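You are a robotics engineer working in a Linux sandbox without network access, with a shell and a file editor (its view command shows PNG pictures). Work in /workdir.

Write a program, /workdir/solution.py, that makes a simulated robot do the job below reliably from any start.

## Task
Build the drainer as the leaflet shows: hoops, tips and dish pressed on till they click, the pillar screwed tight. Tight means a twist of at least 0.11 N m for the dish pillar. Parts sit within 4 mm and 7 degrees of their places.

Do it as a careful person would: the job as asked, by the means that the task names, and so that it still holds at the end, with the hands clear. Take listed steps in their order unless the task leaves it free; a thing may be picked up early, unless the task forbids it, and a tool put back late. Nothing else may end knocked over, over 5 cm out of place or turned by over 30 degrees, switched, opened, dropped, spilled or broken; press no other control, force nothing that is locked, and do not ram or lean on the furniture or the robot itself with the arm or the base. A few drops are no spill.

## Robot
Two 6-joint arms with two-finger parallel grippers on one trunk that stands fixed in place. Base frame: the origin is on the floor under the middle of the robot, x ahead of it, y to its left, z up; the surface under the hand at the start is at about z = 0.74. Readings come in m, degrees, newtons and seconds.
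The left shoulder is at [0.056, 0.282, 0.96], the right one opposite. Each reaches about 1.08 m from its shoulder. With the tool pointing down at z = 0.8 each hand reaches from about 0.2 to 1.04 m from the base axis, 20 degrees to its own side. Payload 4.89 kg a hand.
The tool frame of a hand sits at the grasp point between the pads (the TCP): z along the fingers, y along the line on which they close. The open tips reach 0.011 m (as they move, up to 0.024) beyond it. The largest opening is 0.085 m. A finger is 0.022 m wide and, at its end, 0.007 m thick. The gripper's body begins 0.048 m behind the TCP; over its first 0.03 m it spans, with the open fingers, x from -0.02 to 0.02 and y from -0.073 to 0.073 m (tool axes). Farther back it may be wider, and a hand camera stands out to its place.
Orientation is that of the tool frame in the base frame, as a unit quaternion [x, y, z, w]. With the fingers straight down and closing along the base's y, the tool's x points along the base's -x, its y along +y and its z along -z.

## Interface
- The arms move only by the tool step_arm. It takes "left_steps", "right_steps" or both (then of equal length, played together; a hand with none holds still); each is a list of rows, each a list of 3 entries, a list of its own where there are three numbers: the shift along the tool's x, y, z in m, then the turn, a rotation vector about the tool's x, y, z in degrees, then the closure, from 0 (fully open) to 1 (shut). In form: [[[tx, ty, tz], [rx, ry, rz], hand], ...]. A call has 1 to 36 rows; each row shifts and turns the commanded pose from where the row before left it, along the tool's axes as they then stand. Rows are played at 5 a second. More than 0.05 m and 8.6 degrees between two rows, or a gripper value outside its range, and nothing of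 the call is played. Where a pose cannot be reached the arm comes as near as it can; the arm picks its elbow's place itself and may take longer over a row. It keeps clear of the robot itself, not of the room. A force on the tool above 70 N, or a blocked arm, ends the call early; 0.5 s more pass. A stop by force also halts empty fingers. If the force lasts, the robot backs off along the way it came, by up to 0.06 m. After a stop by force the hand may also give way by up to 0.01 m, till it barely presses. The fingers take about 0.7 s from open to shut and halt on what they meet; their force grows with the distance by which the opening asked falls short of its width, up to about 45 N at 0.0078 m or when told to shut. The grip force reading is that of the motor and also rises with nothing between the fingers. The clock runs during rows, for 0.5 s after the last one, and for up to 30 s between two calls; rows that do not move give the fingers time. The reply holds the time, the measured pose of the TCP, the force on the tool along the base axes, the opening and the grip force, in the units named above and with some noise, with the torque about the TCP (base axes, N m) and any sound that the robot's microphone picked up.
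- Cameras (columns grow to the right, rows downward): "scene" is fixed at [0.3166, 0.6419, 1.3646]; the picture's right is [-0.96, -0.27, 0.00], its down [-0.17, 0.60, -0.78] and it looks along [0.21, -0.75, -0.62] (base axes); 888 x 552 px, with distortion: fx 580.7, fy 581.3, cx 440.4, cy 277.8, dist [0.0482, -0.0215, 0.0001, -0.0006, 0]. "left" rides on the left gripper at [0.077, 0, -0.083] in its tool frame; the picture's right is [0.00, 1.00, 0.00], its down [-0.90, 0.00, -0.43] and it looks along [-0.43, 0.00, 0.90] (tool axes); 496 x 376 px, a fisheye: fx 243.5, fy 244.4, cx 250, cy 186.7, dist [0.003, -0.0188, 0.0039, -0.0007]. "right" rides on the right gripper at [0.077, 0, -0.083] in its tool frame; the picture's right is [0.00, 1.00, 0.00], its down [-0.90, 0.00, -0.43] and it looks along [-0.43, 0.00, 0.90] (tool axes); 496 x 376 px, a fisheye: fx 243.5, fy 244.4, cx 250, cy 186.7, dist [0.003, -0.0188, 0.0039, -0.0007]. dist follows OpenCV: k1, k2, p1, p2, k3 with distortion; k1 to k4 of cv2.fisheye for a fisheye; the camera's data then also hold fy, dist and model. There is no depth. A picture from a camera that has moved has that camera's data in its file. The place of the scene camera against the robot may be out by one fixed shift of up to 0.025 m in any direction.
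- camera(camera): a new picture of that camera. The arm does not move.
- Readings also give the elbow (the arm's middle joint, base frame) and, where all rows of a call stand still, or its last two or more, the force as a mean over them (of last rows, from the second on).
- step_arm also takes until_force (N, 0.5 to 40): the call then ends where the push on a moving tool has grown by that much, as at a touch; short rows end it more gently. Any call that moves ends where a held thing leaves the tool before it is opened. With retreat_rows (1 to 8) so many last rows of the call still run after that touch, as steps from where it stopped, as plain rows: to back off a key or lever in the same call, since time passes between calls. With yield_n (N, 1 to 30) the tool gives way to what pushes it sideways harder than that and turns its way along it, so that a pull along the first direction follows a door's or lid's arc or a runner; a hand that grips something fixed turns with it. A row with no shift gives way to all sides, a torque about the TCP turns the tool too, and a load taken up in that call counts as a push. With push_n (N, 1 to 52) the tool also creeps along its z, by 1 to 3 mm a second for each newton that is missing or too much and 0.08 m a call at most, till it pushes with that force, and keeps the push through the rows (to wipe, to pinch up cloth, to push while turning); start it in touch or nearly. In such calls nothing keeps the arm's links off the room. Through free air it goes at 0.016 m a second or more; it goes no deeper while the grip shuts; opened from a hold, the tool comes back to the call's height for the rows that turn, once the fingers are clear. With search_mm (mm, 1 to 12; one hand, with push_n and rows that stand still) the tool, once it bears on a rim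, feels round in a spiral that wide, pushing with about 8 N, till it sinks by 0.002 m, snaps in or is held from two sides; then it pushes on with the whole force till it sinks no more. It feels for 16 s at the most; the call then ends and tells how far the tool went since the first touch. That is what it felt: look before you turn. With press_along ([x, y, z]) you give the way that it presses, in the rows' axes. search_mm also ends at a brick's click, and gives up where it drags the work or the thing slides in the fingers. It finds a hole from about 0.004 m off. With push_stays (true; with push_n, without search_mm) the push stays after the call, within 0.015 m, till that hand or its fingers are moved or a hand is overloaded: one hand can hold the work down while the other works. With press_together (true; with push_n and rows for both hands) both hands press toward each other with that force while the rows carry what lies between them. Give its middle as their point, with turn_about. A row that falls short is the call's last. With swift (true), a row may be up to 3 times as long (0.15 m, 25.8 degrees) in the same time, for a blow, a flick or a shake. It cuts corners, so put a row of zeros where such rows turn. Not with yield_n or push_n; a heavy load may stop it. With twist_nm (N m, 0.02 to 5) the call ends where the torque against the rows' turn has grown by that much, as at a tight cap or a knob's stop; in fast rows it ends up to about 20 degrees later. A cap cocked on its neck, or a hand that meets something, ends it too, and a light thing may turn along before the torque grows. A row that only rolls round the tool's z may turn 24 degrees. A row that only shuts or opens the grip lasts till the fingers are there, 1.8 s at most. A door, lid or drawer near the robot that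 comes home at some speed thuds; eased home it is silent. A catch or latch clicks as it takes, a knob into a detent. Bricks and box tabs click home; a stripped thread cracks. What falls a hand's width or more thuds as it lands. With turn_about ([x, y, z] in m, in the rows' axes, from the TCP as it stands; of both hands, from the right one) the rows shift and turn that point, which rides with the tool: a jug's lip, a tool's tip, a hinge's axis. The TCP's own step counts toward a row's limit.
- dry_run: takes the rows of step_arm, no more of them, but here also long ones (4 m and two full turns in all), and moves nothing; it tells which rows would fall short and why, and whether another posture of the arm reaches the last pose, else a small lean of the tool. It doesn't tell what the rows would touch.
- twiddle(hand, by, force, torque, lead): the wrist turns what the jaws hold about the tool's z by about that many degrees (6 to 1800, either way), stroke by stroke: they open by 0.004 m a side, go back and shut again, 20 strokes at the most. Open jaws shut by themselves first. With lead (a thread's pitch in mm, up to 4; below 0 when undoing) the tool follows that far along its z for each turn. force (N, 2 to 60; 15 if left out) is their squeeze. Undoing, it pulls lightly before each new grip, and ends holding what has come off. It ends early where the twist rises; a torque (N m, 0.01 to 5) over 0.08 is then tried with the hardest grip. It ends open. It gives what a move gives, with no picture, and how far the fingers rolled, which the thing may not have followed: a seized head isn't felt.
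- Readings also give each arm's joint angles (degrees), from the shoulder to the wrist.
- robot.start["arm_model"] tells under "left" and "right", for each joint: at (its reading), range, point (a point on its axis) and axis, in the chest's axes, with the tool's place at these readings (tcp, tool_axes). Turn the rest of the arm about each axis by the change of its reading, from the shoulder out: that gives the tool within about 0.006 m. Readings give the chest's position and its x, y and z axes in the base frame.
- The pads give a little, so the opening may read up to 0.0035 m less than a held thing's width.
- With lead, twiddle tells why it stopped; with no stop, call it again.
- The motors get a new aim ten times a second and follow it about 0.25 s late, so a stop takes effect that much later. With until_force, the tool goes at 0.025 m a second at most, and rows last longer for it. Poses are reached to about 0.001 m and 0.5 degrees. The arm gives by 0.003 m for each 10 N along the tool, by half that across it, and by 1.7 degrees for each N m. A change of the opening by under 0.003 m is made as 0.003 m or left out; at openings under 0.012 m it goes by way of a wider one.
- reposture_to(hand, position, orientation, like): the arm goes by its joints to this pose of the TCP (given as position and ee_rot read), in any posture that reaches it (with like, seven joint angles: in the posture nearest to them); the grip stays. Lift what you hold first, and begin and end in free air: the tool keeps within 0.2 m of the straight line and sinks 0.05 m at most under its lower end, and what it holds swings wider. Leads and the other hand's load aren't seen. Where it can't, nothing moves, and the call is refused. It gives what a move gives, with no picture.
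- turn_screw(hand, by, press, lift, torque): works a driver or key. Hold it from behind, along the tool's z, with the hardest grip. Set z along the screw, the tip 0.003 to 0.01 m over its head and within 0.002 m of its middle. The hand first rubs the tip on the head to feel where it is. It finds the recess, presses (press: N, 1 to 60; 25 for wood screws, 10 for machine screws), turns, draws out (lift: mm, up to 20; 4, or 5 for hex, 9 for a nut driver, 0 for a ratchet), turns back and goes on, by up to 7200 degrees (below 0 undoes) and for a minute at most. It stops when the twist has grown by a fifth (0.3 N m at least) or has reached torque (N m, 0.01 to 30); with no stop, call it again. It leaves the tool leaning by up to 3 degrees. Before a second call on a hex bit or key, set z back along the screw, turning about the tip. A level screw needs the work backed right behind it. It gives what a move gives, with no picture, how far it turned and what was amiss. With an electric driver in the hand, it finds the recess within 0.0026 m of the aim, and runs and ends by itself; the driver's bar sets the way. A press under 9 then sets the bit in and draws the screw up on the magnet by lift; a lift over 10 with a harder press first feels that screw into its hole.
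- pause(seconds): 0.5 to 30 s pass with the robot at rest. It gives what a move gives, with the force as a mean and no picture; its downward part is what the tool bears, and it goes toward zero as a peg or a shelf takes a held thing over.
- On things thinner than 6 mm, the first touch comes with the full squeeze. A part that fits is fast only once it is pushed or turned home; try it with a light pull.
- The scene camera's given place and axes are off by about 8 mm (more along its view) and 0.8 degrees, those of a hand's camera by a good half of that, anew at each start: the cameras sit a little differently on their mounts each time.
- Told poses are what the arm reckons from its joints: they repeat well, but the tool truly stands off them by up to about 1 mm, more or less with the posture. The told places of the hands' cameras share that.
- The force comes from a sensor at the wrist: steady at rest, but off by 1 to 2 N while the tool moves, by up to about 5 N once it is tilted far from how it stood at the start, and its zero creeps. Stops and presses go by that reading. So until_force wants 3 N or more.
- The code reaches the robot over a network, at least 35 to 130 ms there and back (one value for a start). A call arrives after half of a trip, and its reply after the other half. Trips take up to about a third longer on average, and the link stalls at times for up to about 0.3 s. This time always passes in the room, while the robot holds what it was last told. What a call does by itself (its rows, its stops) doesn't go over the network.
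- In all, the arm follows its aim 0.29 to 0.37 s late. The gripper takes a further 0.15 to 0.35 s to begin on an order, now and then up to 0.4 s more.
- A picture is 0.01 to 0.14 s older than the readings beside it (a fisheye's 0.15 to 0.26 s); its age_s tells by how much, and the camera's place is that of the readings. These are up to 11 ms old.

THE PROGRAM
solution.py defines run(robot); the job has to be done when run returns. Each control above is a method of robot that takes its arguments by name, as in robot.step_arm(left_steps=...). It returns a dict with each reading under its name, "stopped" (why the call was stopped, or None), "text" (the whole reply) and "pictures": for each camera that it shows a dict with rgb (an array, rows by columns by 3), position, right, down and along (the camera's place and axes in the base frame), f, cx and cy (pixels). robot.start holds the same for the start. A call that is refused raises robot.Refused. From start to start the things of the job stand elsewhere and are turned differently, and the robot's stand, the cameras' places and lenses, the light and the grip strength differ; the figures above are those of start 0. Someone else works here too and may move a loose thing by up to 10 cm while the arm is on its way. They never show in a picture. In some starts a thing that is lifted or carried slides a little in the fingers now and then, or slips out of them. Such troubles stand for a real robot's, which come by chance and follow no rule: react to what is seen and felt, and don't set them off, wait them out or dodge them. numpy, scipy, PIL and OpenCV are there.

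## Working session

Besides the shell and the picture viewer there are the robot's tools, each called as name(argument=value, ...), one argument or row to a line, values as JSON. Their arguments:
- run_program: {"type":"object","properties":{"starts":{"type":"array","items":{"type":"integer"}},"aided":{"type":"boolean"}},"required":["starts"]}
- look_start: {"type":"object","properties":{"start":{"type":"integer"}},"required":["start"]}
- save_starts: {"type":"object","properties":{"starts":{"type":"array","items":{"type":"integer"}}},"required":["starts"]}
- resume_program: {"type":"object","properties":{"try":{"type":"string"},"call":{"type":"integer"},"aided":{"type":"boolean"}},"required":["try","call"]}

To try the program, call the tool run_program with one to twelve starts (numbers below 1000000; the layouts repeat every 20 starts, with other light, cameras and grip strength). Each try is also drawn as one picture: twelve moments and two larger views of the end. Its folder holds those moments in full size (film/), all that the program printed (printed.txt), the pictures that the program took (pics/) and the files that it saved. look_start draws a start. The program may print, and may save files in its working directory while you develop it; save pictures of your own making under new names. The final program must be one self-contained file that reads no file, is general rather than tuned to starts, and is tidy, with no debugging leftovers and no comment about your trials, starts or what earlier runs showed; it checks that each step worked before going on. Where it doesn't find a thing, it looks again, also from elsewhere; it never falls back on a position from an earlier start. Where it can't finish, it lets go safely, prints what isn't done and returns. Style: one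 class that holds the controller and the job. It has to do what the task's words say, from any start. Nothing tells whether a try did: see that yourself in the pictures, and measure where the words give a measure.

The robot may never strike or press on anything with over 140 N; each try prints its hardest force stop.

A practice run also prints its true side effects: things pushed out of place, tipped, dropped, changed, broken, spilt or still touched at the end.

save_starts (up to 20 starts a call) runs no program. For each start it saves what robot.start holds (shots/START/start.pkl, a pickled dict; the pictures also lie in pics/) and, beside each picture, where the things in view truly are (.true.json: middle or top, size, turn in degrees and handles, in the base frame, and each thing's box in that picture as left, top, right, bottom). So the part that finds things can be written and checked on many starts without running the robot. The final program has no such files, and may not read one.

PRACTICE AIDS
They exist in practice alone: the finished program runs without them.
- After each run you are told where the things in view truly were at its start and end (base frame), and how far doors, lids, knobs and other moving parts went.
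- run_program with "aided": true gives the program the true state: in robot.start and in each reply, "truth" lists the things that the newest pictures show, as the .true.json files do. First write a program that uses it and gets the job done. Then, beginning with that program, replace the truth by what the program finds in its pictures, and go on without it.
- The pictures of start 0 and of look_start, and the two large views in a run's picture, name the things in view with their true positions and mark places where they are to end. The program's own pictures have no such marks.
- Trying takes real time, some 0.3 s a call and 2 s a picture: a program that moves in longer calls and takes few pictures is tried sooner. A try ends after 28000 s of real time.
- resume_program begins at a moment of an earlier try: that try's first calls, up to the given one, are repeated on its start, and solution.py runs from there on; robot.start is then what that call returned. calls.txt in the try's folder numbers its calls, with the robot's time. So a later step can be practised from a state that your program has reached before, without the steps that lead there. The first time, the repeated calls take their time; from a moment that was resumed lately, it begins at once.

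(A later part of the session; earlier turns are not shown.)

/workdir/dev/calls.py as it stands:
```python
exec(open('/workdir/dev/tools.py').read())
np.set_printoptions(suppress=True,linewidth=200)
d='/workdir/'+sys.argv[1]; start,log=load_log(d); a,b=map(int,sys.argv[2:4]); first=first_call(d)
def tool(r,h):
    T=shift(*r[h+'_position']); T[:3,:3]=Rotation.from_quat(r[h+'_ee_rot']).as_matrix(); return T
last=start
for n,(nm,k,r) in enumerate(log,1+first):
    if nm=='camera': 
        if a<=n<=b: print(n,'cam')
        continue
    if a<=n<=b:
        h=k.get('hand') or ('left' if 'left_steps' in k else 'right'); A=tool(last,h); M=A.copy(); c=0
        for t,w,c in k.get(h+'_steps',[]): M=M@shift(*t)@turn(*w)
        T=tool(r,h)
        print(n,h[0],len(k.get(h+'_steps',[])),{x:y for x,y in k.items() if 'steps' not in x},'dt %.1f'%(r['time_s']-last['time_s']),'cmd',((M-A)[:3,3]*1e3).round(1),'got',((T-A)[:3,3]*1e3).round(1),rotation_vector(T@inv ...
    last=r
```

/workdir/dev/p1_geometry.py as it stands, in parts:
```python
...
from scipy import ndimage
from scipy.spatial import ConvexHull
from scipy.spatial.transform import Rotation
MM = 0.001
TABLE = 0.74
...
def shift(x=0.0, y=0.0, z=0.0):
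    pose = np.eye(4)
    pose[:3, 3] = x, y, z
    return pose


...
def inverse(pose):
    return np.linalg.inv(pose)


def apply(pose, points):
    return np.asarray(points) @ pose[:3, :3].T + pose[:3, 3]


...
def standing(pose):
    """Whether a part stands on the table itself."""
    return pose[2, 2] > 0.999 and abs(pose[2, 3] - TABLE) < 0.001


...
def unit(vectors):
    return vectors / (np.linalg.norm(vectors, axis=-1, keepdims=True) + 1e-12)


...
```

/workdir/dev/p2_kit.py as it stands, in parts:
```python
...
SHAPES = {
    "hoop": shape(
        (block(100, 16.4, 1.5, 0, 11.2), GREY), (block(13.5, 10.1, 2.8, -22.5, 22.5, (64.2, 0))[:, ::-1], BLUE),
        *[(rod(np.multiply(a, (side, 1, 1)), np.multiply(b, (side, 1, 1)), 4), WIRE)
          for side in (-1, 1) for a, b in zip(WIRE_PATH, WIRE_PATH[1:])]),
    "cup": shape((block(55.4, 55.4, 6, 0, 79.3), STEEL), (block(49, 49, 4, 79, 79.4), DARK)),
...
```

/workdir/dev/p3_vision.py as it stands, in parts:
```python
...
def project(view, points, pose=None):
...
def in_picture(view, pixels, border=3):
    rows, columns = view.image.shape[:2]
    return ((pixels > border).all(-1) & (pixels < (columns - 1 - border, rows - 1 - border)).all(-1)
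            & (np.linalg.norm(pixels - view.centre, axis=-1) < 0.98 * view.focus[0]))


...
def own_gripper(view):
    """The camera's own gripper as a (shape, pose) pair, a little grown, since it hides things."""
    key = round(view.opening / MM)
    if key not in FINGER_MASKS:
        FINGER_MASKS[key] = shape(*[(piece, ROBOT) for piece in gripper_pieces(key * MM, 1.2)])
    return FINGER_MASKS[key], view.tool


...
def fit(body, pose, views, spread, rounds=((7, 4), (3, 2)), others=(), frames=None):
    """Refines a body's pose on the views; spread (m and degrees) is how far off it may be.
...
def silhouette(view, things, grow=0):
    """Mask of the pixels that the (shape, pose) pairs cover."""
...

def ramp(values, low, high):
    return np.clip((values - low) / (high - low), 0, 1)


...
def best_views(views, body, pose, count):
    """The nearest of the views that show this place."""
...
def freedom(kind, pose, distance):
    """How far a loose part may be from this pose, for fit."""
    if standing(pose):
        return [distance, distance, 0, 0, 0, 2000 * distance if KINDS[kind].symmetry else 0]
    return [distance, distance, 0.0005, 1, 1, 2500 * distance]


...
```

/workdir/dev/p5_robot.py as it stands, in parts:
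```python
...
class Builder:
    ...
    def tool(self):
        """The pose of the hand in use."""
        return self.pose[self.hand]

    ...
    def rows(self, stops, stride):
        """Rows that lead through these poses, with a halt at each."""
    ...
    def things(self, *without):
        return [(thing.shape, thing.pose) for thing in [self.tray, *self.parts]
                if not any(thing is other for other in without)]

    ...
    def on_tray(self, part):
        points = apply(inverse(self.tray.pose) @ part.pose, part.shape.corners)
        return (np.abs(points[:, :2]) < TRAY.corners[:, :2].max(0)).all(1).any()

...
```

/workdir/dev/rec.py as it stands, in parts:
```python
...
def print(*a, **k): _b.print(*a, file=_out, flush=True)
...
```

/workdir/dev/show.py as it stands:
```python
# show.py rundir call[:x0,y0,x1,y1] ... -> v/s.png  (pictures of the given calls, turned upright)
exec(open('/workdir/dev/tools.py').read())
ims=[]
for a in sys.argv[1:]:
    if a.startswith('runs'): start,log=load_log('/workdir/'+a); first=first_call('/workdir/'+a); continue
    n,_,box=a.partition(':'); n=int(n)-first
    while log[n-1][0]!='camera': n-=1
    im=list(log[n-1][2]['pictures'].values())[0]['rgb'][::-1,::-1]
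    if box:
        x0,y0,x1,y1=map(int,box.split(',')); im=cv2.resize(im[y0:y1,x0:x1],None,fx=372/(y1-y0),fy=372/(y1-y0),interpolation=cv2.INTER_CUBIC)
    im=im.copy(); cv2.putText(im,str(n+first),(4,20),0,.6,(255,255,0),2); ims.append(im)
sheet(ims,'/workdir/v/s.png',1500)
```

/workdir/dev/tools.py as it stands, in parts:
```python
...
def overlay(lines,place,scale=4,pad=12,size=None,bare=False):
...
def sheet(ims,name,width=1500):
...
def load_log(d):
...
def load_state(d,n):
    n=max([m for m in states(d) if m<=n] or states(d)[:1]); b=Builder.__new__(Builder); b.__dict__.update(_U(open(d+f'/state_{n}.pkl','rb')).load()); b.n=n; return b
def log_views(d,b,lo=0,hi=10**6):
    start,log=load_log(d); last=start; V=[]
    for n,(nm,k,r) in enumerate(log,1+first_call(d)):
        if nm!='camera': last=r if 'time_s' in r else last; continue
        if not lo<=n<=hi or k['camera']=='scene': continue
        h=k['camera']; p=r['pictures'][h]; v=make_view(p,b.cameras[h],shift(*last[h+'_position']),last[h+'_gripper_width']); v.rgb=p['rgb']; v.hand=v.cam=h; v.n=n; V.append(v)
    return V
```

```bash
cd /workdir; grep -v '^  part\|checkpoint' runs/008_start5/log.txt | cut -c1-150 | grep -v 'seated\|confirm' | head -190 | sed 's/| wide.*//' | awk 'NR<24 || NR>52'
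```

```text
tray (array([ 0.587, -0.017,  0.745]), np.float64(0.87))
calibrated right [-5.2  0.6  7.7] [ 0.5902 -0.0194  0.74  ] 0.86
calibrated left [0.8 3.2 1.1] [ 0.5901 -0.0201  0.74  ] 0.71
pick hoop left [0.586 0.244 0.74 ] yaw 70 to 0 lean 0 cost 0.6 t 82.1
   held 0.89 203 [-0.2  0.   0.   0.1 -0.1  0.4] 
   held 0.42 55 [0.  0.  0.8 0.  0.  0. ] 
   tray 0.82 4100 [-0.18  0.36 -0.29 -0.08  0.06  0.07]
   height [-0.2 -0.3  1.5] [0.6, 0.1, -0.2] False
      #56 step_arm {'until_force': 24} 106.7 ['heard: snap']
   pushed True [-0.2, 0.2, 0.7]
   tray 0.8 3970 [ 0.09 -0.12 -0.24 -0.05  0.09 -0.03]
pick hoop left [0.436 0.189 0.74 ] yaw 87 to 0 lean 0 cost 5.4 t 109.3
   held 0.86 193 [-0.  -0.1 -0.1 -0.1 -0.1  0.1] 
   held 0.51 49 [0.  0.  0.4 0.  0.  0. ] 
   tray 0.79 3849 [ 0.14  0.07 -0.08 -0.04  0.04  0.  ]
   height [-0.1  0.1  1.5] [0.3, -0.2, -0.2] False
      #71 step_arm {'until_force': 24} 129.7 ['heard: snap']
   pushed True [0.8, -0.2, -0.3]
   tray 0.79 3749 [-0.17  0.03 -0.31 -0.01  0.07  0.01]
pick hoop left [0.728 0.245 0.74 ] yaw 89 to 0 lean 0 cost 5.3 t 132.3
   held 0.9 201 [ 0.  -0.5  0.1  0.  -0.2 -0.3] 
   held 0.42 56 [0.  0.  0.2 0.  0.  0. ] 
   tray 0.79 3317 [ 0.27 -0.16 -0.07  0.11  0.01 -0.06]
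   held 0.87 664 [-1.  -0.1  0.5  0.2 -0.6  0.3] 
   held 0.88 659 [0.  0.  0.1 0.  0.  0. ] 
   tray 0.74 1135 [-0.89  0.38 -0.72 -0.11 -0.11  0.38]
   height [-0.1 -0.2  0. ] [0.6, 0.4, -0.3] False
   tray 0.68 1132 [ 0.23 -0.27 -0.81 -0.07 -0.14 -0.3 ]
pick divider right [ 0.469 -0.305  0.74 ] yaw 2 to -15 lean 0 cost 6.8 t 249.5
   held 0.94 238 [-0.6 -0.2  0.2 -0.1 -0.2  0.5] 
   held 0.92 197 [0.  0.  0.2 0.  0.  0. ] 
   tray 0.84 1512 [-0.17  0.3   0.05 -0.08  0.01  0.24]
   host 0.5 184 [-0.35 -0.32  0.    0.    0.    0.2 ]
   height [-0.1 -0.4  0.3] [0.3, -0.2, 0.6] False
   tray 0.86 1331 [ 0.01  0.24 -0.16 -0.05  0.02  0.02]
pick pillar left [ 0.381 -0.121  0.754] yaw -94 to -60 lean 40 cost 3.5 t 271.8
   held 0.83 230 [ 0.9 -0.3  0.6  0.   0.  -0.4] 
   held 0.48 221 [-2.7  0.   5.1  0.   0.   0. ] 
pick pillar left [ 0.418 -0.274  0.74 ] yaw 0 to 0 lean 0 cost 0.2 t 301.8
   held 0.55 121 [-1.  -0.2  0.1  0.1 -0.1  0. ] 
   held 0.19 115 [0.  0.  2.3 0.  0.  0. ] 
   tray 0.82 991 [ 0.26  0.12 -0.04 -0.01 -0.06 -0.27]
   height [ 0.  -0.   3.7] [0.3, 0.6, 0.6] False
      #187 twiddle {'hand': 'left', 'by': 1200, 'force': 25, 'torque': 0.16, 'lead': 1.6} 393.9 ['fingers rolled: 1035.0', 'strokes: 8', 'stopped: the
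   touched pillar 64.7
   tray 0.75 1140 [ 0.26 -0.92 -0.4   0.12  0.11 -0.2 ]
pick dish left [ 0.452 -0.187  0.74 ] yaw 45 to 46 lean 0 cost 0.2 t 402.3
   held 0.94 233 [-0.1  0.1  0.7  0.1  0.   0. ] 
   held 0.94 219 [ 0.   0.  -0.1  0.   0.   0. ] 
   tray 0.84 466 [-0.57  0.51 -0.36 -0.01  0.03  0.15]
   height [-0.1  0.1  1.6] [0.2, 0.0, 0.1] False
   pushed False [-0.4, 0.2, 1.3]
   touched dish 19.2
   pressed 32 False 18.7
      #213 step_arm {'push_n': 52} 435.7 ['heard: snap']
   pressed 52 True 17.7
   move off 25.3 0.69
   tray 0.85 669 [ 0.06 -0.07  0.28 -0.01  0.02 -0.02]
pick peg left [ 0.421 -0.02   0.74 ] yaw -90 to -90 lean 0 cost 0.3 t 438.3
   held 0.73 139 [-0.7 -0.1  0.2  0.4 -0.2 -0. ] 
   held 0.44 121 [0.  0.  0.1 0.  0.  0. ] 
   tray 0.58 1371 [ 0.5  -0.52 -0.17 -0.04  0.2   0.05]
   height [ 0.4  0.6 -0.3] [0.3, 0.0, -0.5] False
   tray 0.57 1314 [-0.13  0.51 -0.16 -0.04  0.17 -0.02]
pick peg left [0.744 0.037 0.74 ] yaw -60 to -60 lean 0 cost 0.3 t 461.6
   held 0.77 129 [-0.2  0.4  0.2  0.  -0.2  0. ] 
   held 0.4 123 [0.  0.  0.8 0.  0.  0. ] 
   tray 0.65 1501 [-0.03 -0.43 -0.42 -0.02  0.08 -0.13]
   height [-0.1  0.3 -0.3] [-0.4, 0.1, -0.1] False
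   tray 0.7 1493 [-0.07  0.2   0.02 -0.08  0.07  0.05]
pick peg right [ 0.741 -0.202  0.74 ] yaw 60 to 60 lean 0 cost 0.7 t 481.6
   held 0.76 150 [ 0.1  0.5  0.2  0.2 -0.2 -0. ] 
   held 0.66 141 [0.  0.  1.1 0.  0.  0. ] 
   tray 0.71 1399 [ 0.3   0.79 -0.5   0.06  0.03  0.05]
   height [-0.3 -0.6  0. ] [0.2, -0.1, 0.2] False
   tray 0.71 1519 [ 0.02  0.11 -0.42 -0.01  0.    0.03]
pick peg right [ 0.668 -0.298  0.74 ] yaw -60 to -60 lean 0 cost 0.5 t 510.1
   held 0.87 146 [-0.3  0.3  0.3 -0.1 -0.2  0. ] 
   held 0.39 104 [ 0.   0.  -0.5  0.   0.   0. ] 
   tray 0.76 659 [ 0.05 -0.84 -0.45 -0.02  0.03 -0.08]
   height [-0.3  0.6 -0.5] [0.1, 0.0, 0.8] False
   tray 0.79 803 [-0.15 -0.28  0.21 -0.07  0.01 -0.02]
pick tip right [0.407 0.069 0.74 ] yaw 0 to 0 lean 0 cost 1.8 t 534.7
   held 0.82 69 [ 0.1  0.7  0.3  0.  -0.  -0. ] 
   held 0.78 52 [ 0.   0.  -0.1  0.   0.   0. ] 
   tray 0.83 841 [-0.22  1.1   0.16 -0.11 -0.03  0.08]
   host 0.54 139 [-0.15 -0.44  0.    0.    0.    0.  ]
   height [ 0.3 -0.2  1.5] [-0.1, -0.2, 0.8] False
      #284 step_arm {'until_force': 24} 554.6 ['heard: snap']
   pushed True [-0.1, -0.1, 0.3]
   tray 0.8 936 [-0.07 -0.09  0.12 -0.03  0.01  0.11]
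pick tip right [0.456 0.278 0.74 ] yaw 0 to 0 lean 0 cost 1.9 t 557.4
   held 0.82 69 [ 0.2  0.5  0.3  0.  -0.   0. ] 
   held 0.79 56 [ 0.  0. -0.  0.  0.  0.] 
   tray 0.83 871 [ 0.29 -0.21 -0.16 -0.01 -0.04 -0.02]
   host 0.52 126 [-0.12 -0.17  0.    0.    0.    0.  ]
   height [0.5 0.1 1.5] [-0.1, -0.3, 1.3] False
      #299 step_arm {'until_force': 24} 577.9 ['heard: snap']
   pushed True [-0.3, -0.4, -0.1]
   tray 0.8 1005 [-0.25 -0.19 -0.24 -0.03 -0.09  0.04]
pick tip right [ 0.454 -0.121  0.74 ] yaw 0 to 0 lean 0 cost 2.2 t 580.5
   held 0.82 69 [ 0.3  0.3  0.3  0.  -0.  -0. ] 
   held 0.78 53 [0.  0.  0.1 0.  0.  0. ] 
   tray 0.83 909 [ 0.22 -0.61 -0.25  0.08 -0.   -0.12]
   host 0.52 130 [-0.14  0.64  0.    0.    0.    0.  ]
   height [0.3 0.2 1.8] [-0.3, -0.4, 1.1] False
      #314 step_arm {'until_force': 24} 599.0 ['heard: snap']
   pushed True [0.0, -0.1, 1.1]
   tray 0.78 958 [ 0.16  0.47 -0.24  0.01 -0.05  0.05]
pick tip left [ 0.366 -0.219  0.74 ] yaw 0 to 0 lean 0 cost 2.3 t 601.6
   held 0.81 64 [ 0.4  0.4  0.3  0.  -0.   0. ] 
   held 0.77 51 [ 0.   0.  -0.3  0.   0.   0. ] 
   tray 0.77 904 [-0.34 -0.16  0.29  0.06  0.02 -0.08]
   host 0.39 132 [0.04 0.3  0.   0.   0.   0.  ]
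   height [-0.1 -0.3  1.5] [-0.8, -0.1, 0.4] False
      #330 step_arm {'until_force': 24} 629.6 ['heard: snap']
   pushed True [-0.2, 0.1, 0.0]
   tray 0.81 969 [ 0.13 -0.09  0.14  0.02  0.03 -0.08]
The drainer is built.
```

```bash
cd /workdir; head -32 runs/008_start2/log.txt | cut -c1-150; grep -n 'pick\|Mishap\|search' runs/008_start6/log.txt | cut -c1-150 | head -26; tail -22 runs/008_start6/log.txt | cut -c1-160
```

```text
tray (array([0.644, 0.03 , 0.741]), np.float64(0.57))
calibrated right [-0.3 -0.5 -1.1] [0.6392 0.0305 0.74  ] 0.74
calibrated left [ 0.1 -2.4 -2.7] [0.6397 0.0304 0.74  ] 0.65
  part dish [ 0.429 -0.269  0.74 ] 0.97 tilt 0
  part hoop [0.579 0.313 0.74 ] 0.95 tilt 0
  part divider [ 0.565 -0.319  0.74 ] 0.95 tilt 0
  part tip [0.497 0.111 0.74 ] 0.94 tilt 0
  part tip [0.485 0.041 0.74 ] 0.94 tilt 0
  part tip [0.496 0.166 0.74 ] 0.94 tilt 0
  part tip [ 0.47  -0.126  0.74 ] 0.93 tilt 0
  part peg [ 0.534 -0.249  0.74 ] 0.93 tilt 0
  part hoop [0.47  0.325 0.74 ] 0.92 tilt 0
  part hoop [0.511 0.262 0.74 ] 0.91 tilt 0
  part peg [ 0.463 -0.07   0.74 ] 0.9 tilt 0
  part hoop [0.641 0.274 0.74 ] 0.88 tilt 0
  part hoop [0.693 0.253 0.74 ] 0.86 tilt 0
  part peg [ 0.528 -0.191  0.74 ] 0.85 tilt 0
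  part cup [ 0.683 -0.185  0.74 ] 0.82 tilt 0
  part pillar [ 0.734 -0.314  0.755] 0.76 tilt 91
  part hoop [0.824 0.297 0.74 ] 0.66 tilt 0
search [0.64 0.03] {'peg': 1}
   tray 0.67 17311 [ 0.03 -0.12  0.09  0.13  0.03  0.03]
   confirm tip 0.94 216 [ 0.4 -0.4  0. ]
   confirm tip 0.94 230 [ 0.4 -0.4  0. ]
   confirm tip 0.93 209 [ 0.2 -0.2  0. ]
SKIP not to be found: peg
== checkpoint 55
pick hoop left [0.693 0.253 0.74 ] yaw 77 to 0 lean 0 cost 0.6 t 112.0
   confirm hoop 0.94 275 [-0. -2.  0.]
   held 0.89 213 [-0.9  0.5 -0.   0.  -0.1 -0.1] | wide 0.91 201 [-0.4  0.3 -5.5 -0.  -3.1 -0. ] 0.01
   held 0.42 56 [0.  0.  1.2 0.  0.  0. ] | wide 0.54 53 [-2.3  0.   1.   0.  -2.5 -0. ] 0.01
   tray 0.76 4086 [ 0.09  0.14  0.01  0.01  0.12 -0.03]
23:pick hoop left [0.746 0.218 0.74 ] yaw 76 to 0 lean 0 cost 0.8 t 81.7
34:pick hoop left [0.81  0.069 0.74 ] yaw 71 to 0 lean 0 cost 5.6 t 110.5
45:pick hoop left [0.644 0.168 0.74 ] yaw 83 to 0 lean 0 cost 5.7 t 132.8
57:pick hoop left [0.598 0.198 0.74 ] yaw 90 to 0 lean 0 cost 5.3 t 156.9
68:pick hoop left [0.54  0.185 0.74 ] yaw 79 to 0 lean 0 cost 5.7 t 180.1
79:pick hoop left [0.493 0.202 0.74 ] yaw -85 to 0 lean 0 cost 5.3 t 202.2
90:pick cup right [ 0.578 -0.275  0.74 ] yaw 83 to 90 lean 0 cost 0.6 t 225.1
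99:pick divider right [ 0.457 -0.348  0.74 ] yaw -3 to 0 lean 0 cost 7.0 t 249.8
109:pick pillar right [ 0.465 -0.159  0.754] yaw 80 to 90 lean 50 cost 2.2 t 272.5
114:pick pillar right [0.468 0.137 0.74 ] yaw 0 to 0 lean 0 cost 0.3 t 296.8
126:pick dish right [ 0.475 -0.225  0.74 ] yaw 0 to -7 lean 0 cost 0.1 t 412.2
141:pick peg right [ 0.553 -0.351  0.74 ] yaw 90 to 90 lean 0 cost 0.4 t 443.4
150:pick peg right [ 0.801 -0.264  0.74 ] yaw -75 to -75 lean 0 cost 0.5 t 465.4
159:pick peg right [ 0.811 -0.311  0.74 ] yaw 60 to 60 lean 0 cost 0.5 t 489.6
168:pick peg right [ 0.71 -0.37  0.74] yaw 60 to 60 lean 0 cost 0.6 t 513.3
177:pick tip right [ 0.437 -0.054  0.74 ] yaw 0 to 0 lean 0 cost 1.8 t 536.5
189:pick tip right [ 0.687 -0.278  0.74 ] yaw -45 to -45 lean 0 cost 1.9 t 558.7
201:pick tip left [0.512 0.286 0.74 ] yaw 0 to 0 lean 0 cost 2.2 t 580.5
214:Mishap: no hand can get at the tip
216:search [ 0.576 -0.007] {}
220:Mishap: no hand can get at the tip
222:search [ 0.616 -0.004] {}
226:Mishap: no hand can get at the tip
228:search [ 0.621 -0.043] {}
232:Mishap: no hand can get at the tip
234:search [ 0.661 -0.041] {}
   move off 26.56 0.63
      #395 step_arm {} 732.5 ['left hand out of reach, approached as far as the arm can: row 1 (row 1: joint 3 at its end']
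   move off 22.98 0.63
      #396 step_arm {} 733.4 ['left hand out of reach, approached as far as the arm can: row 1 (row 1: joint 3 at its end']
   move off 20.45 0.8
Traceback (most recent call last):
  File "solution.py", line 1452, in run
    b.build()
    ~~~~~~~^^
  File "solution.py", line 1379, in build
    self.use(hand)
    ~~~~~~~~^^^^^^
  File "solution.py", line 947, in use
    self.travel(self.parking(self.hand), FULLY_OPEN)
    ~~~~~~~~~~~^^^^^^^^^^^^^^^^^^^^^^^^^^^^^^^^^^^^^
  File "solution.py", line 916, in travel
    self.move(stops.pop(0), within=0.01)
    ~~~~~~~~~^^^^^^^^^^^^^^^^^^^^^^^^^^^
  File "solution.py", line 897, in move
    raise RuntimeError(f"the {self.hand} arm falls short of its aim")
RuntimeError: the left arm falls short of its aim
```

```bash
cd /workdir; cat > dev/t14.py <<'E'
exec(open('/workdir/dev/tools.py').read())
np.set_printoptions(suppress=True,linewidth=200)
d='/workdir/runs/008_start6'; b=load_state(d,315); print(b.n)
p=[p for p in b.parts if not p.site][0]; print(p.kind,p.pose.round(4))
s=[s for s in b.sites if not s.part][0]; print(s.host.part.pose.round(4))
print(standing(p.pose), b.on_tray(p))
E
python dev/t14.py; grep -n 'checkpoint\|pick pillar\|held' runs/008_start5/log.txt | grep -A4 -B1 'pick pillar'; python dev/calls.py runs/008_start5 160 187 | cut -c1-190
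```

```text
315
tip [[-0.9752 -0.2212 -0.0005  0.6195]
 [-0.2212  0.9752  0.0021 -0.3602]
 [-0.      0.0021 -1.      0.7605]
 [ 0.      0.      0.      1.    ]]
[[ 1.     -0.0013  0.      0.5746]
 [ 0.0013  1.      0.      0.0489]
 [ 0.      0.      1.      0.748 ]
 [ 0.      0.      0.      1.    ]]
False False
107:== checkpoint 162
108:pick pillar left [ 0.381 -0.121  0.754] yaw -94 to -60 lean 40 cost 3.5 t 271.8
110:   held 0.83 230 [ 0.9 -0.3  0.6  0.   0.  -0.4] | wide 0.92 236 [ 0.  -0.2  2.4  0.1 -2.4 -0.2] 0.018
111:   held 0.48 221 [-2.7  0.   5.1  0.   0.   0. ] | wide 0.47 227 [-1.8  0.2  4.3  0.   2.9 -0. ] 0.018
112:== checkpoint 175
113:pick pillar left [ 0.418 -0.274  0.74 ] yaw 0 to 0 lean 0 cost 0.2 t 301.8
115:   held 0.55 121 [-1.  -0.2  0.1  0.1 -0.1  0. ] | wide 0.79 123 [-2.  -0.1  2.5 -0.  -0.9 -0. ] 0.018
116:   held 0.19 115 [0.  0.  2.3 0.  0.  0. ] | wide 0.19 102 [-1.3  0.3  2.1  0.  -2.1  0. ] 0.018
123:== checkpoint 194
126:   held 0.94 233 [-0.1  0.1  0.7  0.1  0.   0. ] | wide 0.94 235 [-0.9  0.   1.4  0.2 -1.   0. ] 0.056
160 r 1 {} dt 1.3 cmd [0. 0. 0.] got [0. 0. 0.] [ 0.  0. -0.] F [0.1, -0.4, 0.2] T [0.04, -0.02, 0.01] w 28.0 0.1 
161 r 3 {} dt 1.3 cmd [ 0.   0.1 27.8] got [-0.1  0.  27.6] [ 0.  0. -0.] F [0.1, 0.1, -0.5] T [-0.03, -0.01, 0.01] w 28.0 0.0 
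162 cam
163 r 6 {} dt 3.7 cmd [ -0.1  -0.2 168.9] got [ -0.1   0.  168.9] [ 0.  0. -0.] F [0.2, -0.2, 0.0] T [0.01, 0.01, 0.0] w 28.0 0.1 
164 r 14 {} dt 3.5 cmd [-239.  -454.3    0. ] got [-238.8 -454.6   -0.3] [ 0.  0. -0.] F [0.5, 0.4, 0.2] T [-0.08, 0.06, 0.0] w 85.2 0.0 
165 l 26 {} dt 5.9 cmd [ -23.8 -768.  -180.1] got [ -23.8 -767.9 -179.6] [-0.2  0.1 -0. ] F [-0.2, -0.1, 0.7] T [-0.03, 0.0, 0.03] w 31.2 0.0 
166 cam
167 l 4 {} dt 1.6 cmd [  0.6   1.3 -64.4] got [  0.9   1.3 -64.5] [ 0.1  0.  -0.3] F [-0.4, -0.5, 0.5] T [0.03, -0.03, 0.01] w 31.2 0.0 
168 l 11 {'until_force': 6} dt 3.0 cmd [  0.5  12.6 -37.7] got [  0.3  12.5 -37.2] [0.2 0.  0.3] F [-0.1, -0.4, 0.5] T [0.03, 0.0, 0.04] w 31.2 0.1 
169 l 1 {} dt 1.9 cmd [0. 0. 0.] got [-0.1 -0.2  0.3] [ 0.1 -0.1 -0. ] F [0.0, -0.5, 3.2] T [0.11, 0.02, 0.05] w 18.0 31.0 
170 cam
171 l 22 {} dt 5.3 cmd [ 32.3 -85.5  38.9] got [ 32.1 -85.   38.7] [-0.4  0.2  0. ] F [0.8, 0.6, -2.6] T [-0.32, -0.06, -0.1] w 18.0 31.8 
172 cam
173 l 5 {'until_force': 3} dt 2.1 cmd [ -2.6   4.3 -14.7] got [ -1.9   3.2 -11.6] [ 0.  -0.4  0.1] F [1.1, 0.4, -1.9] T [-0.27, -0.04, -0.1] w 18.0 31.2 5 (left hand): the force on the too
174 l 1 {} dt 1.3 cmd [0. 0. 0.] got [ 0.   0.  -0.1] [0. 0. 0.] F [1.1, 0.5, -2.5] T [-0.31, -0.04, -0.13] w 30.4 0.0 
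175 l 5 {} dt 1.7 cmd [-7.8 13.4 52.4] got [-7.6 14.  52.3] [-0. -0. -0.] F [0.8, 0.8, -3.1] T [-0.39, -0.1, -0.14] w 30.4 0.1 
176 l 3 {} dt 1.4 cmd [ 0.  -0.  29.4] got [ 0.1 -0.5 29.6] [0. 0. 0.] F [1.0, 0.8, -3.3] T [-0.42, -0.1, -0.15] w 30.4 0.0 
177 l 14 {} dt 3.5 cmd [ 18.4 -31.2  -9.5] got [ 17.9 -31.1  -9.6] [-0.2 -0.1  0.1] F [0.3, 0.6, -0.5] T [-0.08, 0.05, 0.03] w 30.4 0.0 
178 cam
179 l 3 {} dt 1.4 cmd [ -2.6   4.1 -28.4] got [ -2.5   4.5 -27.7] [0.3 0.  0.1] F [0.5, -0.1, -0.4] T [0.02, 0.07, 0.03] w 30.4 0.1 
180 l 9 {'until_force': 6} dt 2.5 cmd [ -0.1  -0.4 -39.5] got [  0.2  -1.  -39.8] [-0.2 -0.1 -0.3] F [0.6, 0.1, -0.5] T [-0.01, 0.08, 0.03] w 30.4 0.0 
181 l 1 {} dt 2.2 cmd [0. 0. 0.] got [ 0.  -0.1  0.1] [-0. -0.  0.] F [0.5, 0.3, -0.2] T [-0.04, 0.07, 0.04] w 18.0 31.2 
182 cam
183 l 13 {} dt 3.4 cmd [113.6 138.3  36.6] got [113.  138.8  37.1] [ 0.3  0.1 -0. ] F [0.2, 0.1, -0.6] T [0.0, 0.04, 0.03] w 18.0 31.5 
184 cam
185 l 3 {} dt 1.4 cmd [ 0.5 -0.3 -5.3] got [ 0.1 -0.1 -5.3] [-0.1 -0.1  0.3] F [0.4, 0.0, -0.5] T [0.0, 0.07, 0.04] w 18.0 31.7 
186 l 6 {'until_force': 5} dt 1.8 cmd [  0.4  -0.2 -24.4] got [  0.4  -0.2 -17.7] [-0.1  0.1 -0.1] F [0.3, 0.6, 0.6] T [-0.02, 0.06, 0.06] w 18.0 31.5 6 (left hand): the force on the too
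187 l 0 {'hand': 'left', 'by': 1200, 'force': 25, 'torque': 0.16, 'lead': 1.6} dt 74.5 cmd [0. 0. 0.] got [ 0.5  0.4 -4.8] [   0.2   -0.6 -118.6] F [0.5, -0.2, -0.9] T [0.04, 0.07, 0.03] w 2
```

```bash
cd /workdir; python dev/show.py runs/008_start5 166:150,60,350,300 170:150,60,350,300 172:150,60,350,300 178:150,60,350,300 182:150,60,350,300 184:150,60,350,300
```

```text
(no output)
```

View /workdir/v/s.png

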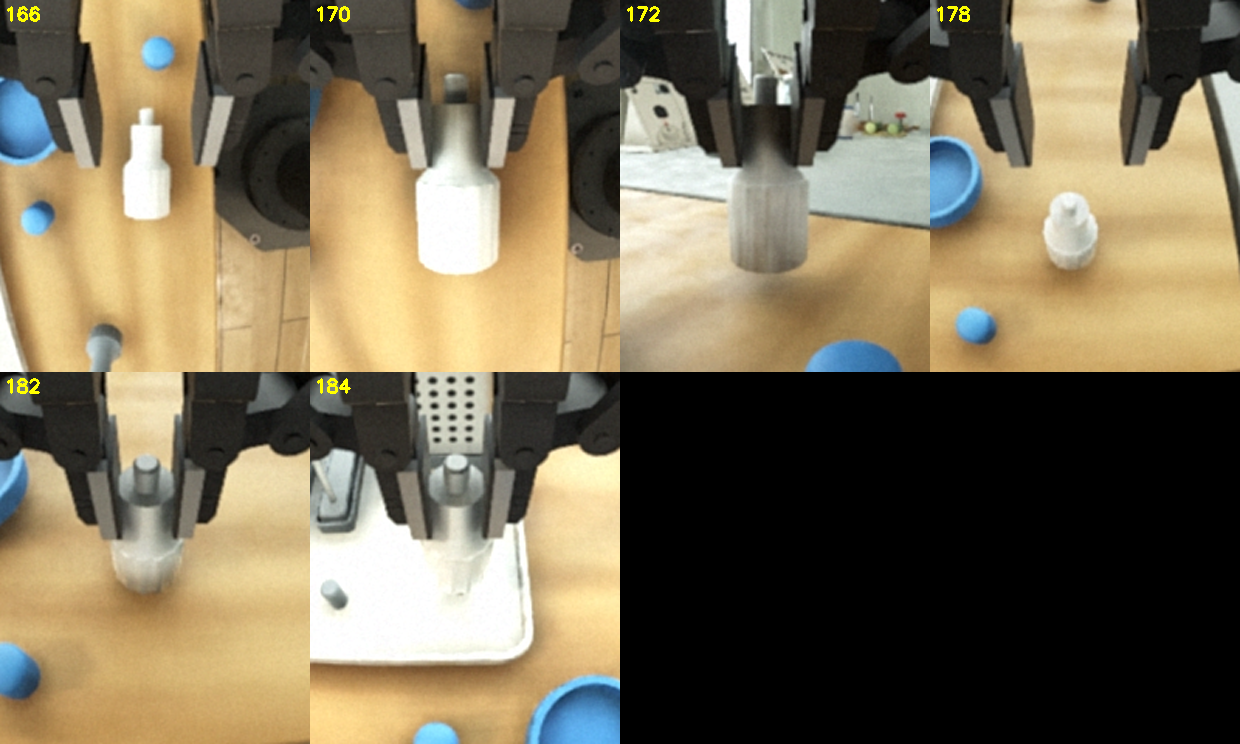

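```bash
cd /workdir; python -c "import mujoco" ; python -c "import pybullet"; pip list 2>/dev/null | head -40; cat > dev/t15.py <<'E'
exec(open('/workdir/dev/tools.py').read())
np.set_printoptions(suppress=True,linewidth=200)
def slopes(view):
    grey=np.log(view.image[...,:3]+20)
    return np.concatenate([cv2.Sobel(grey,cv2.CV_32F,*o) for o in ((1,0),(0,1))],2)/8
def slide(body,pose,before,after):
    mask=silhouette(before,[(body,before.tool@pose)],1)&~silhouette(before,[own_gripper(before)],1)
    g0,g1=slopes(before),slopes(after)
    px=np.argwhere(mask)[:,::-1]; px=px[in_picture(before,px)]
    g=g0[px[:,1],px[:,0]]; px=px[np.argsort(-np.linalg.norm(g,axis=1))[:max(len(px)//4,80)]]
    pts=apply(before.tool@pose,body.edges[:,:3]); 
    near=np.linalg.norm(project(before,pts)[None]-px[:,None],axis=2)+300*np.linalg.norm(pts-before.pose[:3,3],axis=1)
    pts=pts[near.argmin(1)]
    down=before.tool[:3,:3]@after.tool[2,:3]*-1
    flow=project(before,pts+down*MM)-project(before,pts)
    def along(g): return unit(flow)[:,:1]*g[:,:3]+unit(flow)[:,1:]*g[:,3:]
    a=along(g0[px[:,1],px[:,0]])
    S=[]
    for d in np.arange(0,12,.5):
        c=sample(g1,px+flow*d); b=along(c[:,:3]) if 0 else along(np.concatenate([sample(g1[...,:3],px+flow*d),sample(g1[...,3:],px+flow*d)],1))
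        na,nb=np.linalg.norm(a,axis=1),np.linalg.norm(b,axis=1)
        S.append((np.minimum(na,.1)*np.minimum(nb,.1)*(np.abs((a*b).sum(1))/(na*nb+1e-9))).sum()/(np.minimum(na,.1)**2).sum())
    return np.array(S)
_s=sample
def sample(image,p): return _s(image[...,:4] if image.ndim==3 else image,p)
for run in sys.argv[1:]:
    d='/workdir/runs/'+run; lines=open(d+'/log.txt').read().split('== checkpoint ')[1:]
    b0=load_state(d,0); allV=log_views(d,b0); out=[]
    for blk in lines:
        n=int(blk.split()[0]); rows=blk.split('\n')
        if not rows[1].startswith('pick') or sum('held' in r for r in rows)<2: continue
        b=load_state(d,n); V=[v for v in allV if v.n>n][:3]; kind=rows[1].split()[1]
        if len(V)<3: continue
        part=min([p for p in b.parts if p.kind==kind and not p.site],key=lambda p:np.linalg.norm((p.pose-V[1].tool)[:2,3]))
        f=fit(part.shape,part.pose,[V[0]],freedom(kind,part.pose,.004),others=b.things(part))
        g=fit(part.shape,inverse(V[1].tool)@f.pose,[V[1]],[0.0015, 0.001, 0.0005, 0.3, 0.3, 1.0],others=b.things(part),frames=[V[1].tool])
        S=slide(part.shape,g.pose,V[1],V[2]); k=S.argmax()
        out.append('%s %.1f(%.2f/%.2f)'%(kind[:3],k*.5,S[k],S[0] if k>2 else S[5:].max()))
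    print(run,*out)
E
python dev/t15.py 007_start1 007_start3 008_start2 008_start5 008_start6 008_start9
```

```text
007_start1 hoo 0.5(0.64/0.51) hoo 5.5(0.61/0.33) hoo 0.0(0.67/0.50) hoo 3.5(0.65/0.43) hoo 0.0(0.85/0.67) hoo 10.0(0.69/0.45)
007_start3 hoo 1.0(0.63/0.56) hoo 11.5(0.33/0.31)
008_start2 hoo 0.0(0.51/0.43) hoo 0.0(0.57/0.47) hoo 0.0(0.49/0.42) hoo 0.0(0.49/0.42) hoo 0.0(0.47/0.40) hoo 0.0(0.41/0.39) cup 0.0(0.97/0.73) div 0.0(0.77/0.57) pil 0.0(0.48/0.44) pil 0.0(0.74/0.45) dis 0.0(0.81/0.55) peg 0.0(0.64/0.39) peg 0.0(0.80/0.52) peg 0.0(0.67/0.44) tip 0.5(0.68/0.53) tip 0.0(0.79/0.60) tip 0.0(0.76/0.55)
008_start5 hoo 0.0(0.63/0.51) hoo 0.0(0.69/0.55) hoo 0.0(0.64/0.46) hoo 0.0(0.64/0.55) hoo 0.0(0.73/0.56) hoo 0.0(0.69/0.52) cup 0.0(0.95/0.74) div 0.0(0.69/0.52) pil 0.0(0.71/0.49) pil 0.0(0.75/0.45) dis 0.0(0.78/0.48) peg 0.0(0.69/0.40) peg 0.0(0.70/0.41) peg 0.0(0.80/0.52) peg 0.0(0.76/0.44) tip 0.0(0.49/0.46) tip 0.0(0.68/0.54) tip 0.0(0.60/0.48) tip 0.0(0.80/0.59)
008_start6 hoo 0.0(0.66/0.53) hoo 0.0(0.73/0.55) hoo 0.0(0.64/0.52) hoo 0.0(0.73/0.64) hoo 0.0(0.70/0.57) hoo 0.0(0.74/0.60) cup 0.0(0.96/0.72) div 0.0(0.65/0.57) pil 0.0(0.62/0.48) pil 0.0(0.75/0.44) dis 0.0(0.80/0.50) peg 0.0(0.74/0.41) peg 0.0(0.60/0.35) peg 0.0(0.80/0.51) peg 0.0(0.85/0.51) tip 0.0(0.55/0.43) tip 0.5(0.63/0.51) tip 0.5(0.80/0.64)
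008_start9 hoo 0.0(0.65/0.50) hoo 0.0(0.64/0.48) hoo 0.0(0.67/0.54) hoo 0.0(0.66/0.52) hoo 0.0(0.65/0.50) hoo 0.5(0.60/0.48) cup 0.0(0.90/0.69) div 0.0(0.73/0.59) pil 0.0(0.54/0.48) pil 0.0(0.78/0.45) dis 0.0(0.81/0.53) peg 0.0(0.71/0.44) peg 0.0(0.79/0.51) peg 0.0(0.77/0.48) peg 0.0(0.71/0.51) tip 0.5(0.79/0.66) tip 0.5(0.58/0.45) tip 0.0(0.59/0.45) tip 0.0(0.51/0.41)Traceback (most recent call last):
  File "<string>", line 1, in <module>
    import pybullet
ModuleNotFoundError: No module named 'pybullet'
```

```bash
cd /workdir; cat > dev/t16.py <<'E'
exec(open('/workdir/dev/tools.py').read())
np.set_printoptions(suppress=True,linewidth=200)
d='/workdir/runs/'+sys.argv[1]; b=load_state(d,0); V=log_views(d,b,0,b.n); kind=sys.argv[2]; P=shift(float(sys.argv[3]),float(sys.argv[4]),TABLE)
body=SHAPES[kind]; near=best_views(V,body,P,5)
f=fit(body,P,near,freedom(kind,P,.004),((5,3),(2.5,2)),b.things()[:1]); print(f.quality,f.seen,f.step,[v.n for v in near])
sheet(overlay(f.lines,lambda l:project(l.view,apply(f.pose,l.points)),size=300,pad=25),'/workdir/v/s.png')
E
python dev/t16.py 008_start2 peg 0.873 -0.276
```

```text
0.5124375401334887 446.5766443481199 [0.00123672 0.00204694 0.         0.         0.         0.        ] [8, 6, 49, 14, 44]
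```

View /workdir/v/s.png

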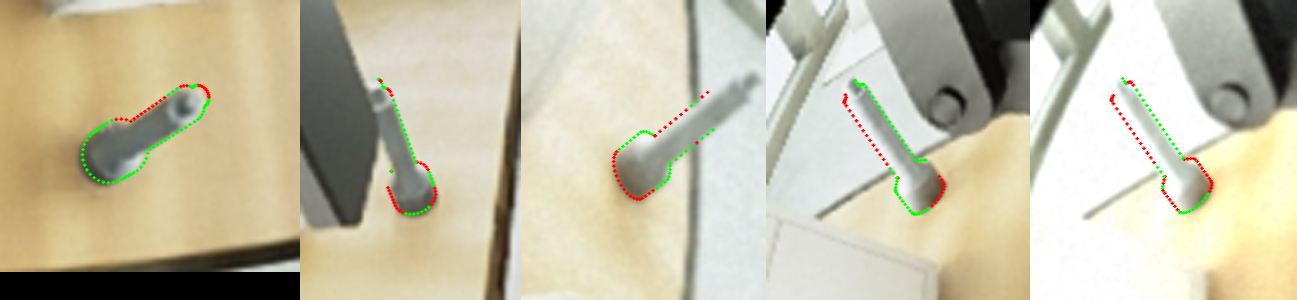

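```bash
cd /workdir; python - <<'E'
import mujoco; print(mujoco.__version__)
m=mujoco.MjModel.from_xml_string('<mujoco><worldbody><geom type="plane" size="1 1 .1"/><body pos="0 0 .1"><freejoint/><geom type="box" size=".01 .01 .01"/></body></worldbody></mujoco>')
d=mujoco.MjData(m); mujoco.mj_step(m,d,500); print(d.qpos)
E
for g in egl osmesa; do MUJOCO_GL=$g timeout 60 python - <<'E' 2>&1 | tail -1
import mujoco
m=mujoco.MjModel.from_xml_string('<mujoco><worldbody><geom type="plane" size="1 1 .1"/></worldbody></mujoco>')
r=mujoco.Renderer(m,100,100); d=mujoco.MjData(m); mujoco.mj_forward(m,d); r.update_scene(d); print(r.render().shape)
E
done
```

```text
3.10.0
[ 4.26547099e-20 -2.80261536e-19  9.89224458e-03  1.00000000e+00
  3.35448860e-17  1.11133014e-18 -2.10344407e-21]
AttributeError: 'NoneType' object has no attribute 'eglQueryString'
AttributeError: 'NoneType' object has no attribute 'glGetError'
```

```bash
cd /workdir; python dev/calls.py runs/007_start1 143 147 | cut -c1-200; python dev/calls.py runs/007_start3 65 69| cut -c1-200; grep -n 'left the tool' -B6 runs/005_start1/printed.txt | cut -c1-220 | tail -12; grep -c pick runs/005_start1/printed.txt runs/005_start3/printed.txt runs/005_start13/printed.txt; tail -5 runs/005_start13/printed.txt | cut -c1-200; python - <<'E'
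exec(open('/workdir/dev/tools.py').read())
s,log=load_log('/workdir/runs/007_start1'); print(log[145][2]['text'][:900])
E
```

```text
143 l 8 {'until_force': 6} dt 2.3 cmd [  0.1  -0.  -30.8] got [  0.4  -0.2 -30.8] [-0.2 -0.1 -0.2] F [0.6, 0.3, 0.0] T [-0.04, 0.09, -0.01] w 19.7 0.0 
144 l 1 {} dt 1.4 cmd [0. 0. 0.] got [0.  0.  0.1] [0. 0. 0.] F [0.5, 0.3, 0.5] T [-0.08, 0.07, 0.0] w 10.0 40.2 
145 cam
146 l 22 {} dt 4.1 cmd [  79.  -159.1   29.4] got [  78.7 -159.6   96.5] [ 0.1 -0.1 -0.1] F [0.2, 0.2, 0.5] T [-0.02, 0.01, -0.01] w 0.0 28.7 18 (left hand): the held thing left
147 l 3 {} dt 1.3 cmd [ 0.1 -0.1 30. ] got [ 0.   0.  30.4] [-0.1 -0.   0. ] F [0.5, -0.1, 0.1] T [0.02, 0.06, -0.02] w 0.0 29.3 
65 l 8 {'until_force': 6} dt 2.3 cmd [  0.4  -0.1 -31.3] got [  0.7  -0.5 -31.6] [-0.   0.2 -0.3] F [0.2, 1.0, 0.5] T [-0.12, 0.04, 0.03] w 20.4 0.1 
66 l 1 {} dt 1.4 cmd [0. 0. 0.] got [-0.1  0.   0. ] [ 0.  0. -0.] F [0.0, 1.0, 0.7] T [-0.14, 0.02, 0.03] w 10.0 43.0 
67 cam
68 l 23 {} dt 3.2 cmd [ 167.5 -191.    29.1] got [  95.5 -107.8   98.4] [ -0.2   0.1 -38.1] F [-1.1, 0.2, -0.2] T [-0.04, -0.14, 0.01] w 0.0 30.4 12 (left hand): the held thing left
69 l 3 {} dt 1.3 cmd [ 0.1 -0.2 30. ] got [ 0.  -0.1 29.9] [-0.2 -0.2 -0.1] F [-0.3, 0.6, -0.2] T [-0.06, -0.03, 0.0] w 0.0 30.3 
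24-   confirm hoop 0.88 370 [-0.6 -0.9  0. ]
25-   width 0.01 40.5 [0.9, 0.1, 1.0]
26-   held 0.87 207 [ 0.13 -0.21 -0.15  0.01 -0.08  0.39] [0.26 0.17 0.47 0.22 0.26 0.36]
27:      #52 step_arm {} 98.4 ['stopped in row 11 (left hand): the held thing left the tool; the commanded pose is now the measured one']
--
42-    ~~~~~~~~~~~^^^^^^^^^^^^^^^^^^^^^^^^^^^^^^^^^^^^^^
43-  File "solution.py", line 872, in travel
44-    self.move(hand, *stops, goal)
45-    ~~~~~~~~~^^^^^^^^^^^^^^^^^^^^
46-  File "solution.py", line 847, in move
47-    raise RuntimeError(f"the {hand} arm was stopped: {stopped}")
48:RuntimeError: the left arm was stopped: stopped in row 11 (left hand): the held thing left the tool; the commanded pose is now the measured one
runs/005_start1/printed.txt:1
runs/005_start3/printed.txt:10
runs/005_start13/printed.txt:10
real 1201 s, cpu 17 s, calls 218




time_s: 260.2
left_position: [0.6672, 0.1176, 0.9131]
left_ee_rot: [-0.004, 1.0, 0.001, -0.002]
left_force: [0.2, 0.2, 0.5]
left_wrist_torque: [-0.02, 0.01, -0.01]
left_gripper_width: 0.0
left_grip_force: 28.7
left_joint angles: [15.1, 30.2, 0.0, 85.8, 115.7, 90.0, 15.5]
left_elbow: [0.265, 0.3579, 1.327]
right_position: [0.4008, -0.5797, 1.0507]
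right_ee_rot: [0.001, 1.0, 0.001, -0.002]
right_force: [0.7, -0.1, -0.1]
right_wrist_torque: [0.03, 0.08, 0.01]
right_gripper_width: 0.0853
right_grip_force: 0.1
right_joint angles: [-45.9, -18.2, 0.0, 118.6, 100.1, 90.1, -45.8]
right_elbow: [-0.027, -0.32, 1.364]
left joints allow a turn about the tool's z of: [190.0, -160.0]
chest position: [0.0002, -0.0001, 0.9602]
chest axes: [[1.0, -0.0001, -0.0001], [0.0001, 1.0, 0.0001], [0.0001, -0.0001, 1.0]]
stopped in row 18 (left hand): the held thing left the tool; the commanded pose is now the meas
```

```bash
cd /workdir; python - <<'E'
p='dev/p3_vision.py'; s=open(p).read()
s=s.replace('''def ramp(values, low, high):''','''def slide(body, pose, before, after):
    """How far, in the tool's axes, a part held at this pose has slid down between two views of that hand."""
    shown = silhouette(before, [(body, before.tool @ pose)], 1) & ~silhouette(before, [own_gripper(before)], 1)
    pixels, down = np.argwhere(shown)[:, ::-1], -after.tool[2, :3]
    points = apply(before.tool @ pose, body.edges[:, :3])
    points = points[KDTree(project(before, points)).query(pixels)[1]]
    flow = project(before, points + before.tool[:3, :3] @ down * MM) - project(before, points)

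    def steps(view, at):
        ahead, behind = (np.log(sample(view.image, at + side * unit(flow))[:, :3] + 20) for side in (1, -1))
        return unit(ahead - behind) * np.minimum(np.linalg.norm(ahead - behind, axis=1), 0.2)[:, None]

    first, distances = steps(before, pixels), np.arange(0, 10, 0.5)
    first *= np.linalg.norm(first, axis=1, keepdims=True)
    likeness = np.array([np.abs((first * steps(after, pixels + flow * d)).sum(1)).sum() for d in distances])
    return down * distances[likeness.argmax()] * MM * (likeness.max() > 1.15 * likeness[:3].max())


def ramp(values, low, high):''')
open(p,'w').write(s)
p='dev/p1_geometry.py'; s=open(p).read()
s=s.replace("import ConvexHull","import ConvexHull, KDTree"); open(p,'w').write(s)
p='dev/t15.py'; s=open(p).read()
s=s[:s.index('def slopes')]+s[s.index('for run in'):]
s=s.replace("S=slide(part.shape,g.pose,V[1],V[2]); k=S.argmax()","t=time.time(); S=slide(part.shape,g.pose,V[1],V[2])")
s=s.replace("'%s %.1f(%.2f/%.2f)'%(kind[:3],k*.5,S[k],S[0] if k>2 else S[5:].max())","'%s %.1f'%(kind[:3],np.linalg.norm(S)*1e3)").replace("print(run,*out)","print(run,*out,round(time.time()-t,2))")
open(p,'w').write(s)
E
python dev/t15.py 007_start1 007_start3 008_start2 008_start5 008_start6 008_start9
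```

```text
007_start1 hoo 0.0 hoo 5.5 hoo 0.0 hoo 4.0 hoo 0.0 hoo 9.0 0.01
007_start3 hoo 0.0 hoo 9.5 0.01
008_start2 hoo 0.0 hoo 0.0 hoo 0.0 hoo 0.0 hoo 0.0 hoo 0.0 cup 0.0 div 0.0 pil 0.0 pil 0.0 dis 0.0 peg 0.0 peg 0.0 peg 0.0 tip 0.0 tip 0.0 tip 0.0 0.01
008_start5 hoo 0.0 hoo 0.0 hoo 0.0 hoo 0.0 hoo 0.0 hoo 0.0 cup 0.0 div 0.0 pil 0.0 pil 0.0 dis 0.0 peg 0.0 peg 0.0 peg 0.0 peg 0.0 tip 0.0 tip 0.0 tip 0.0 tip 0.0 0.01
008_start6 hoo 0.0 hoo 0.0 hoo 0.0 hoo 0.0 hoo 0.0 hoo 0.0 cup 0.0 div 0.0 pil 0.0 pil 0.0 dis 0.0 peg 0.0 peg 0.0 peg 0.0 peg 0.0 tip 0.0 tip 0.0 tip 0.0 0.01
008_start9 hoo 0.0 hoo 0.0 hoo 0.0 hoo 0.0 hoo 0.0 hoo 0.0 cup 0.0 div 0.0 pil 0.0 pil 0.0 dis 0.0 peg 0.0 peg 0.0 peg 0.0 peg 0.0 tip 0.0 tip 0.0 tip 0.0 tip 0.0 0.01
```

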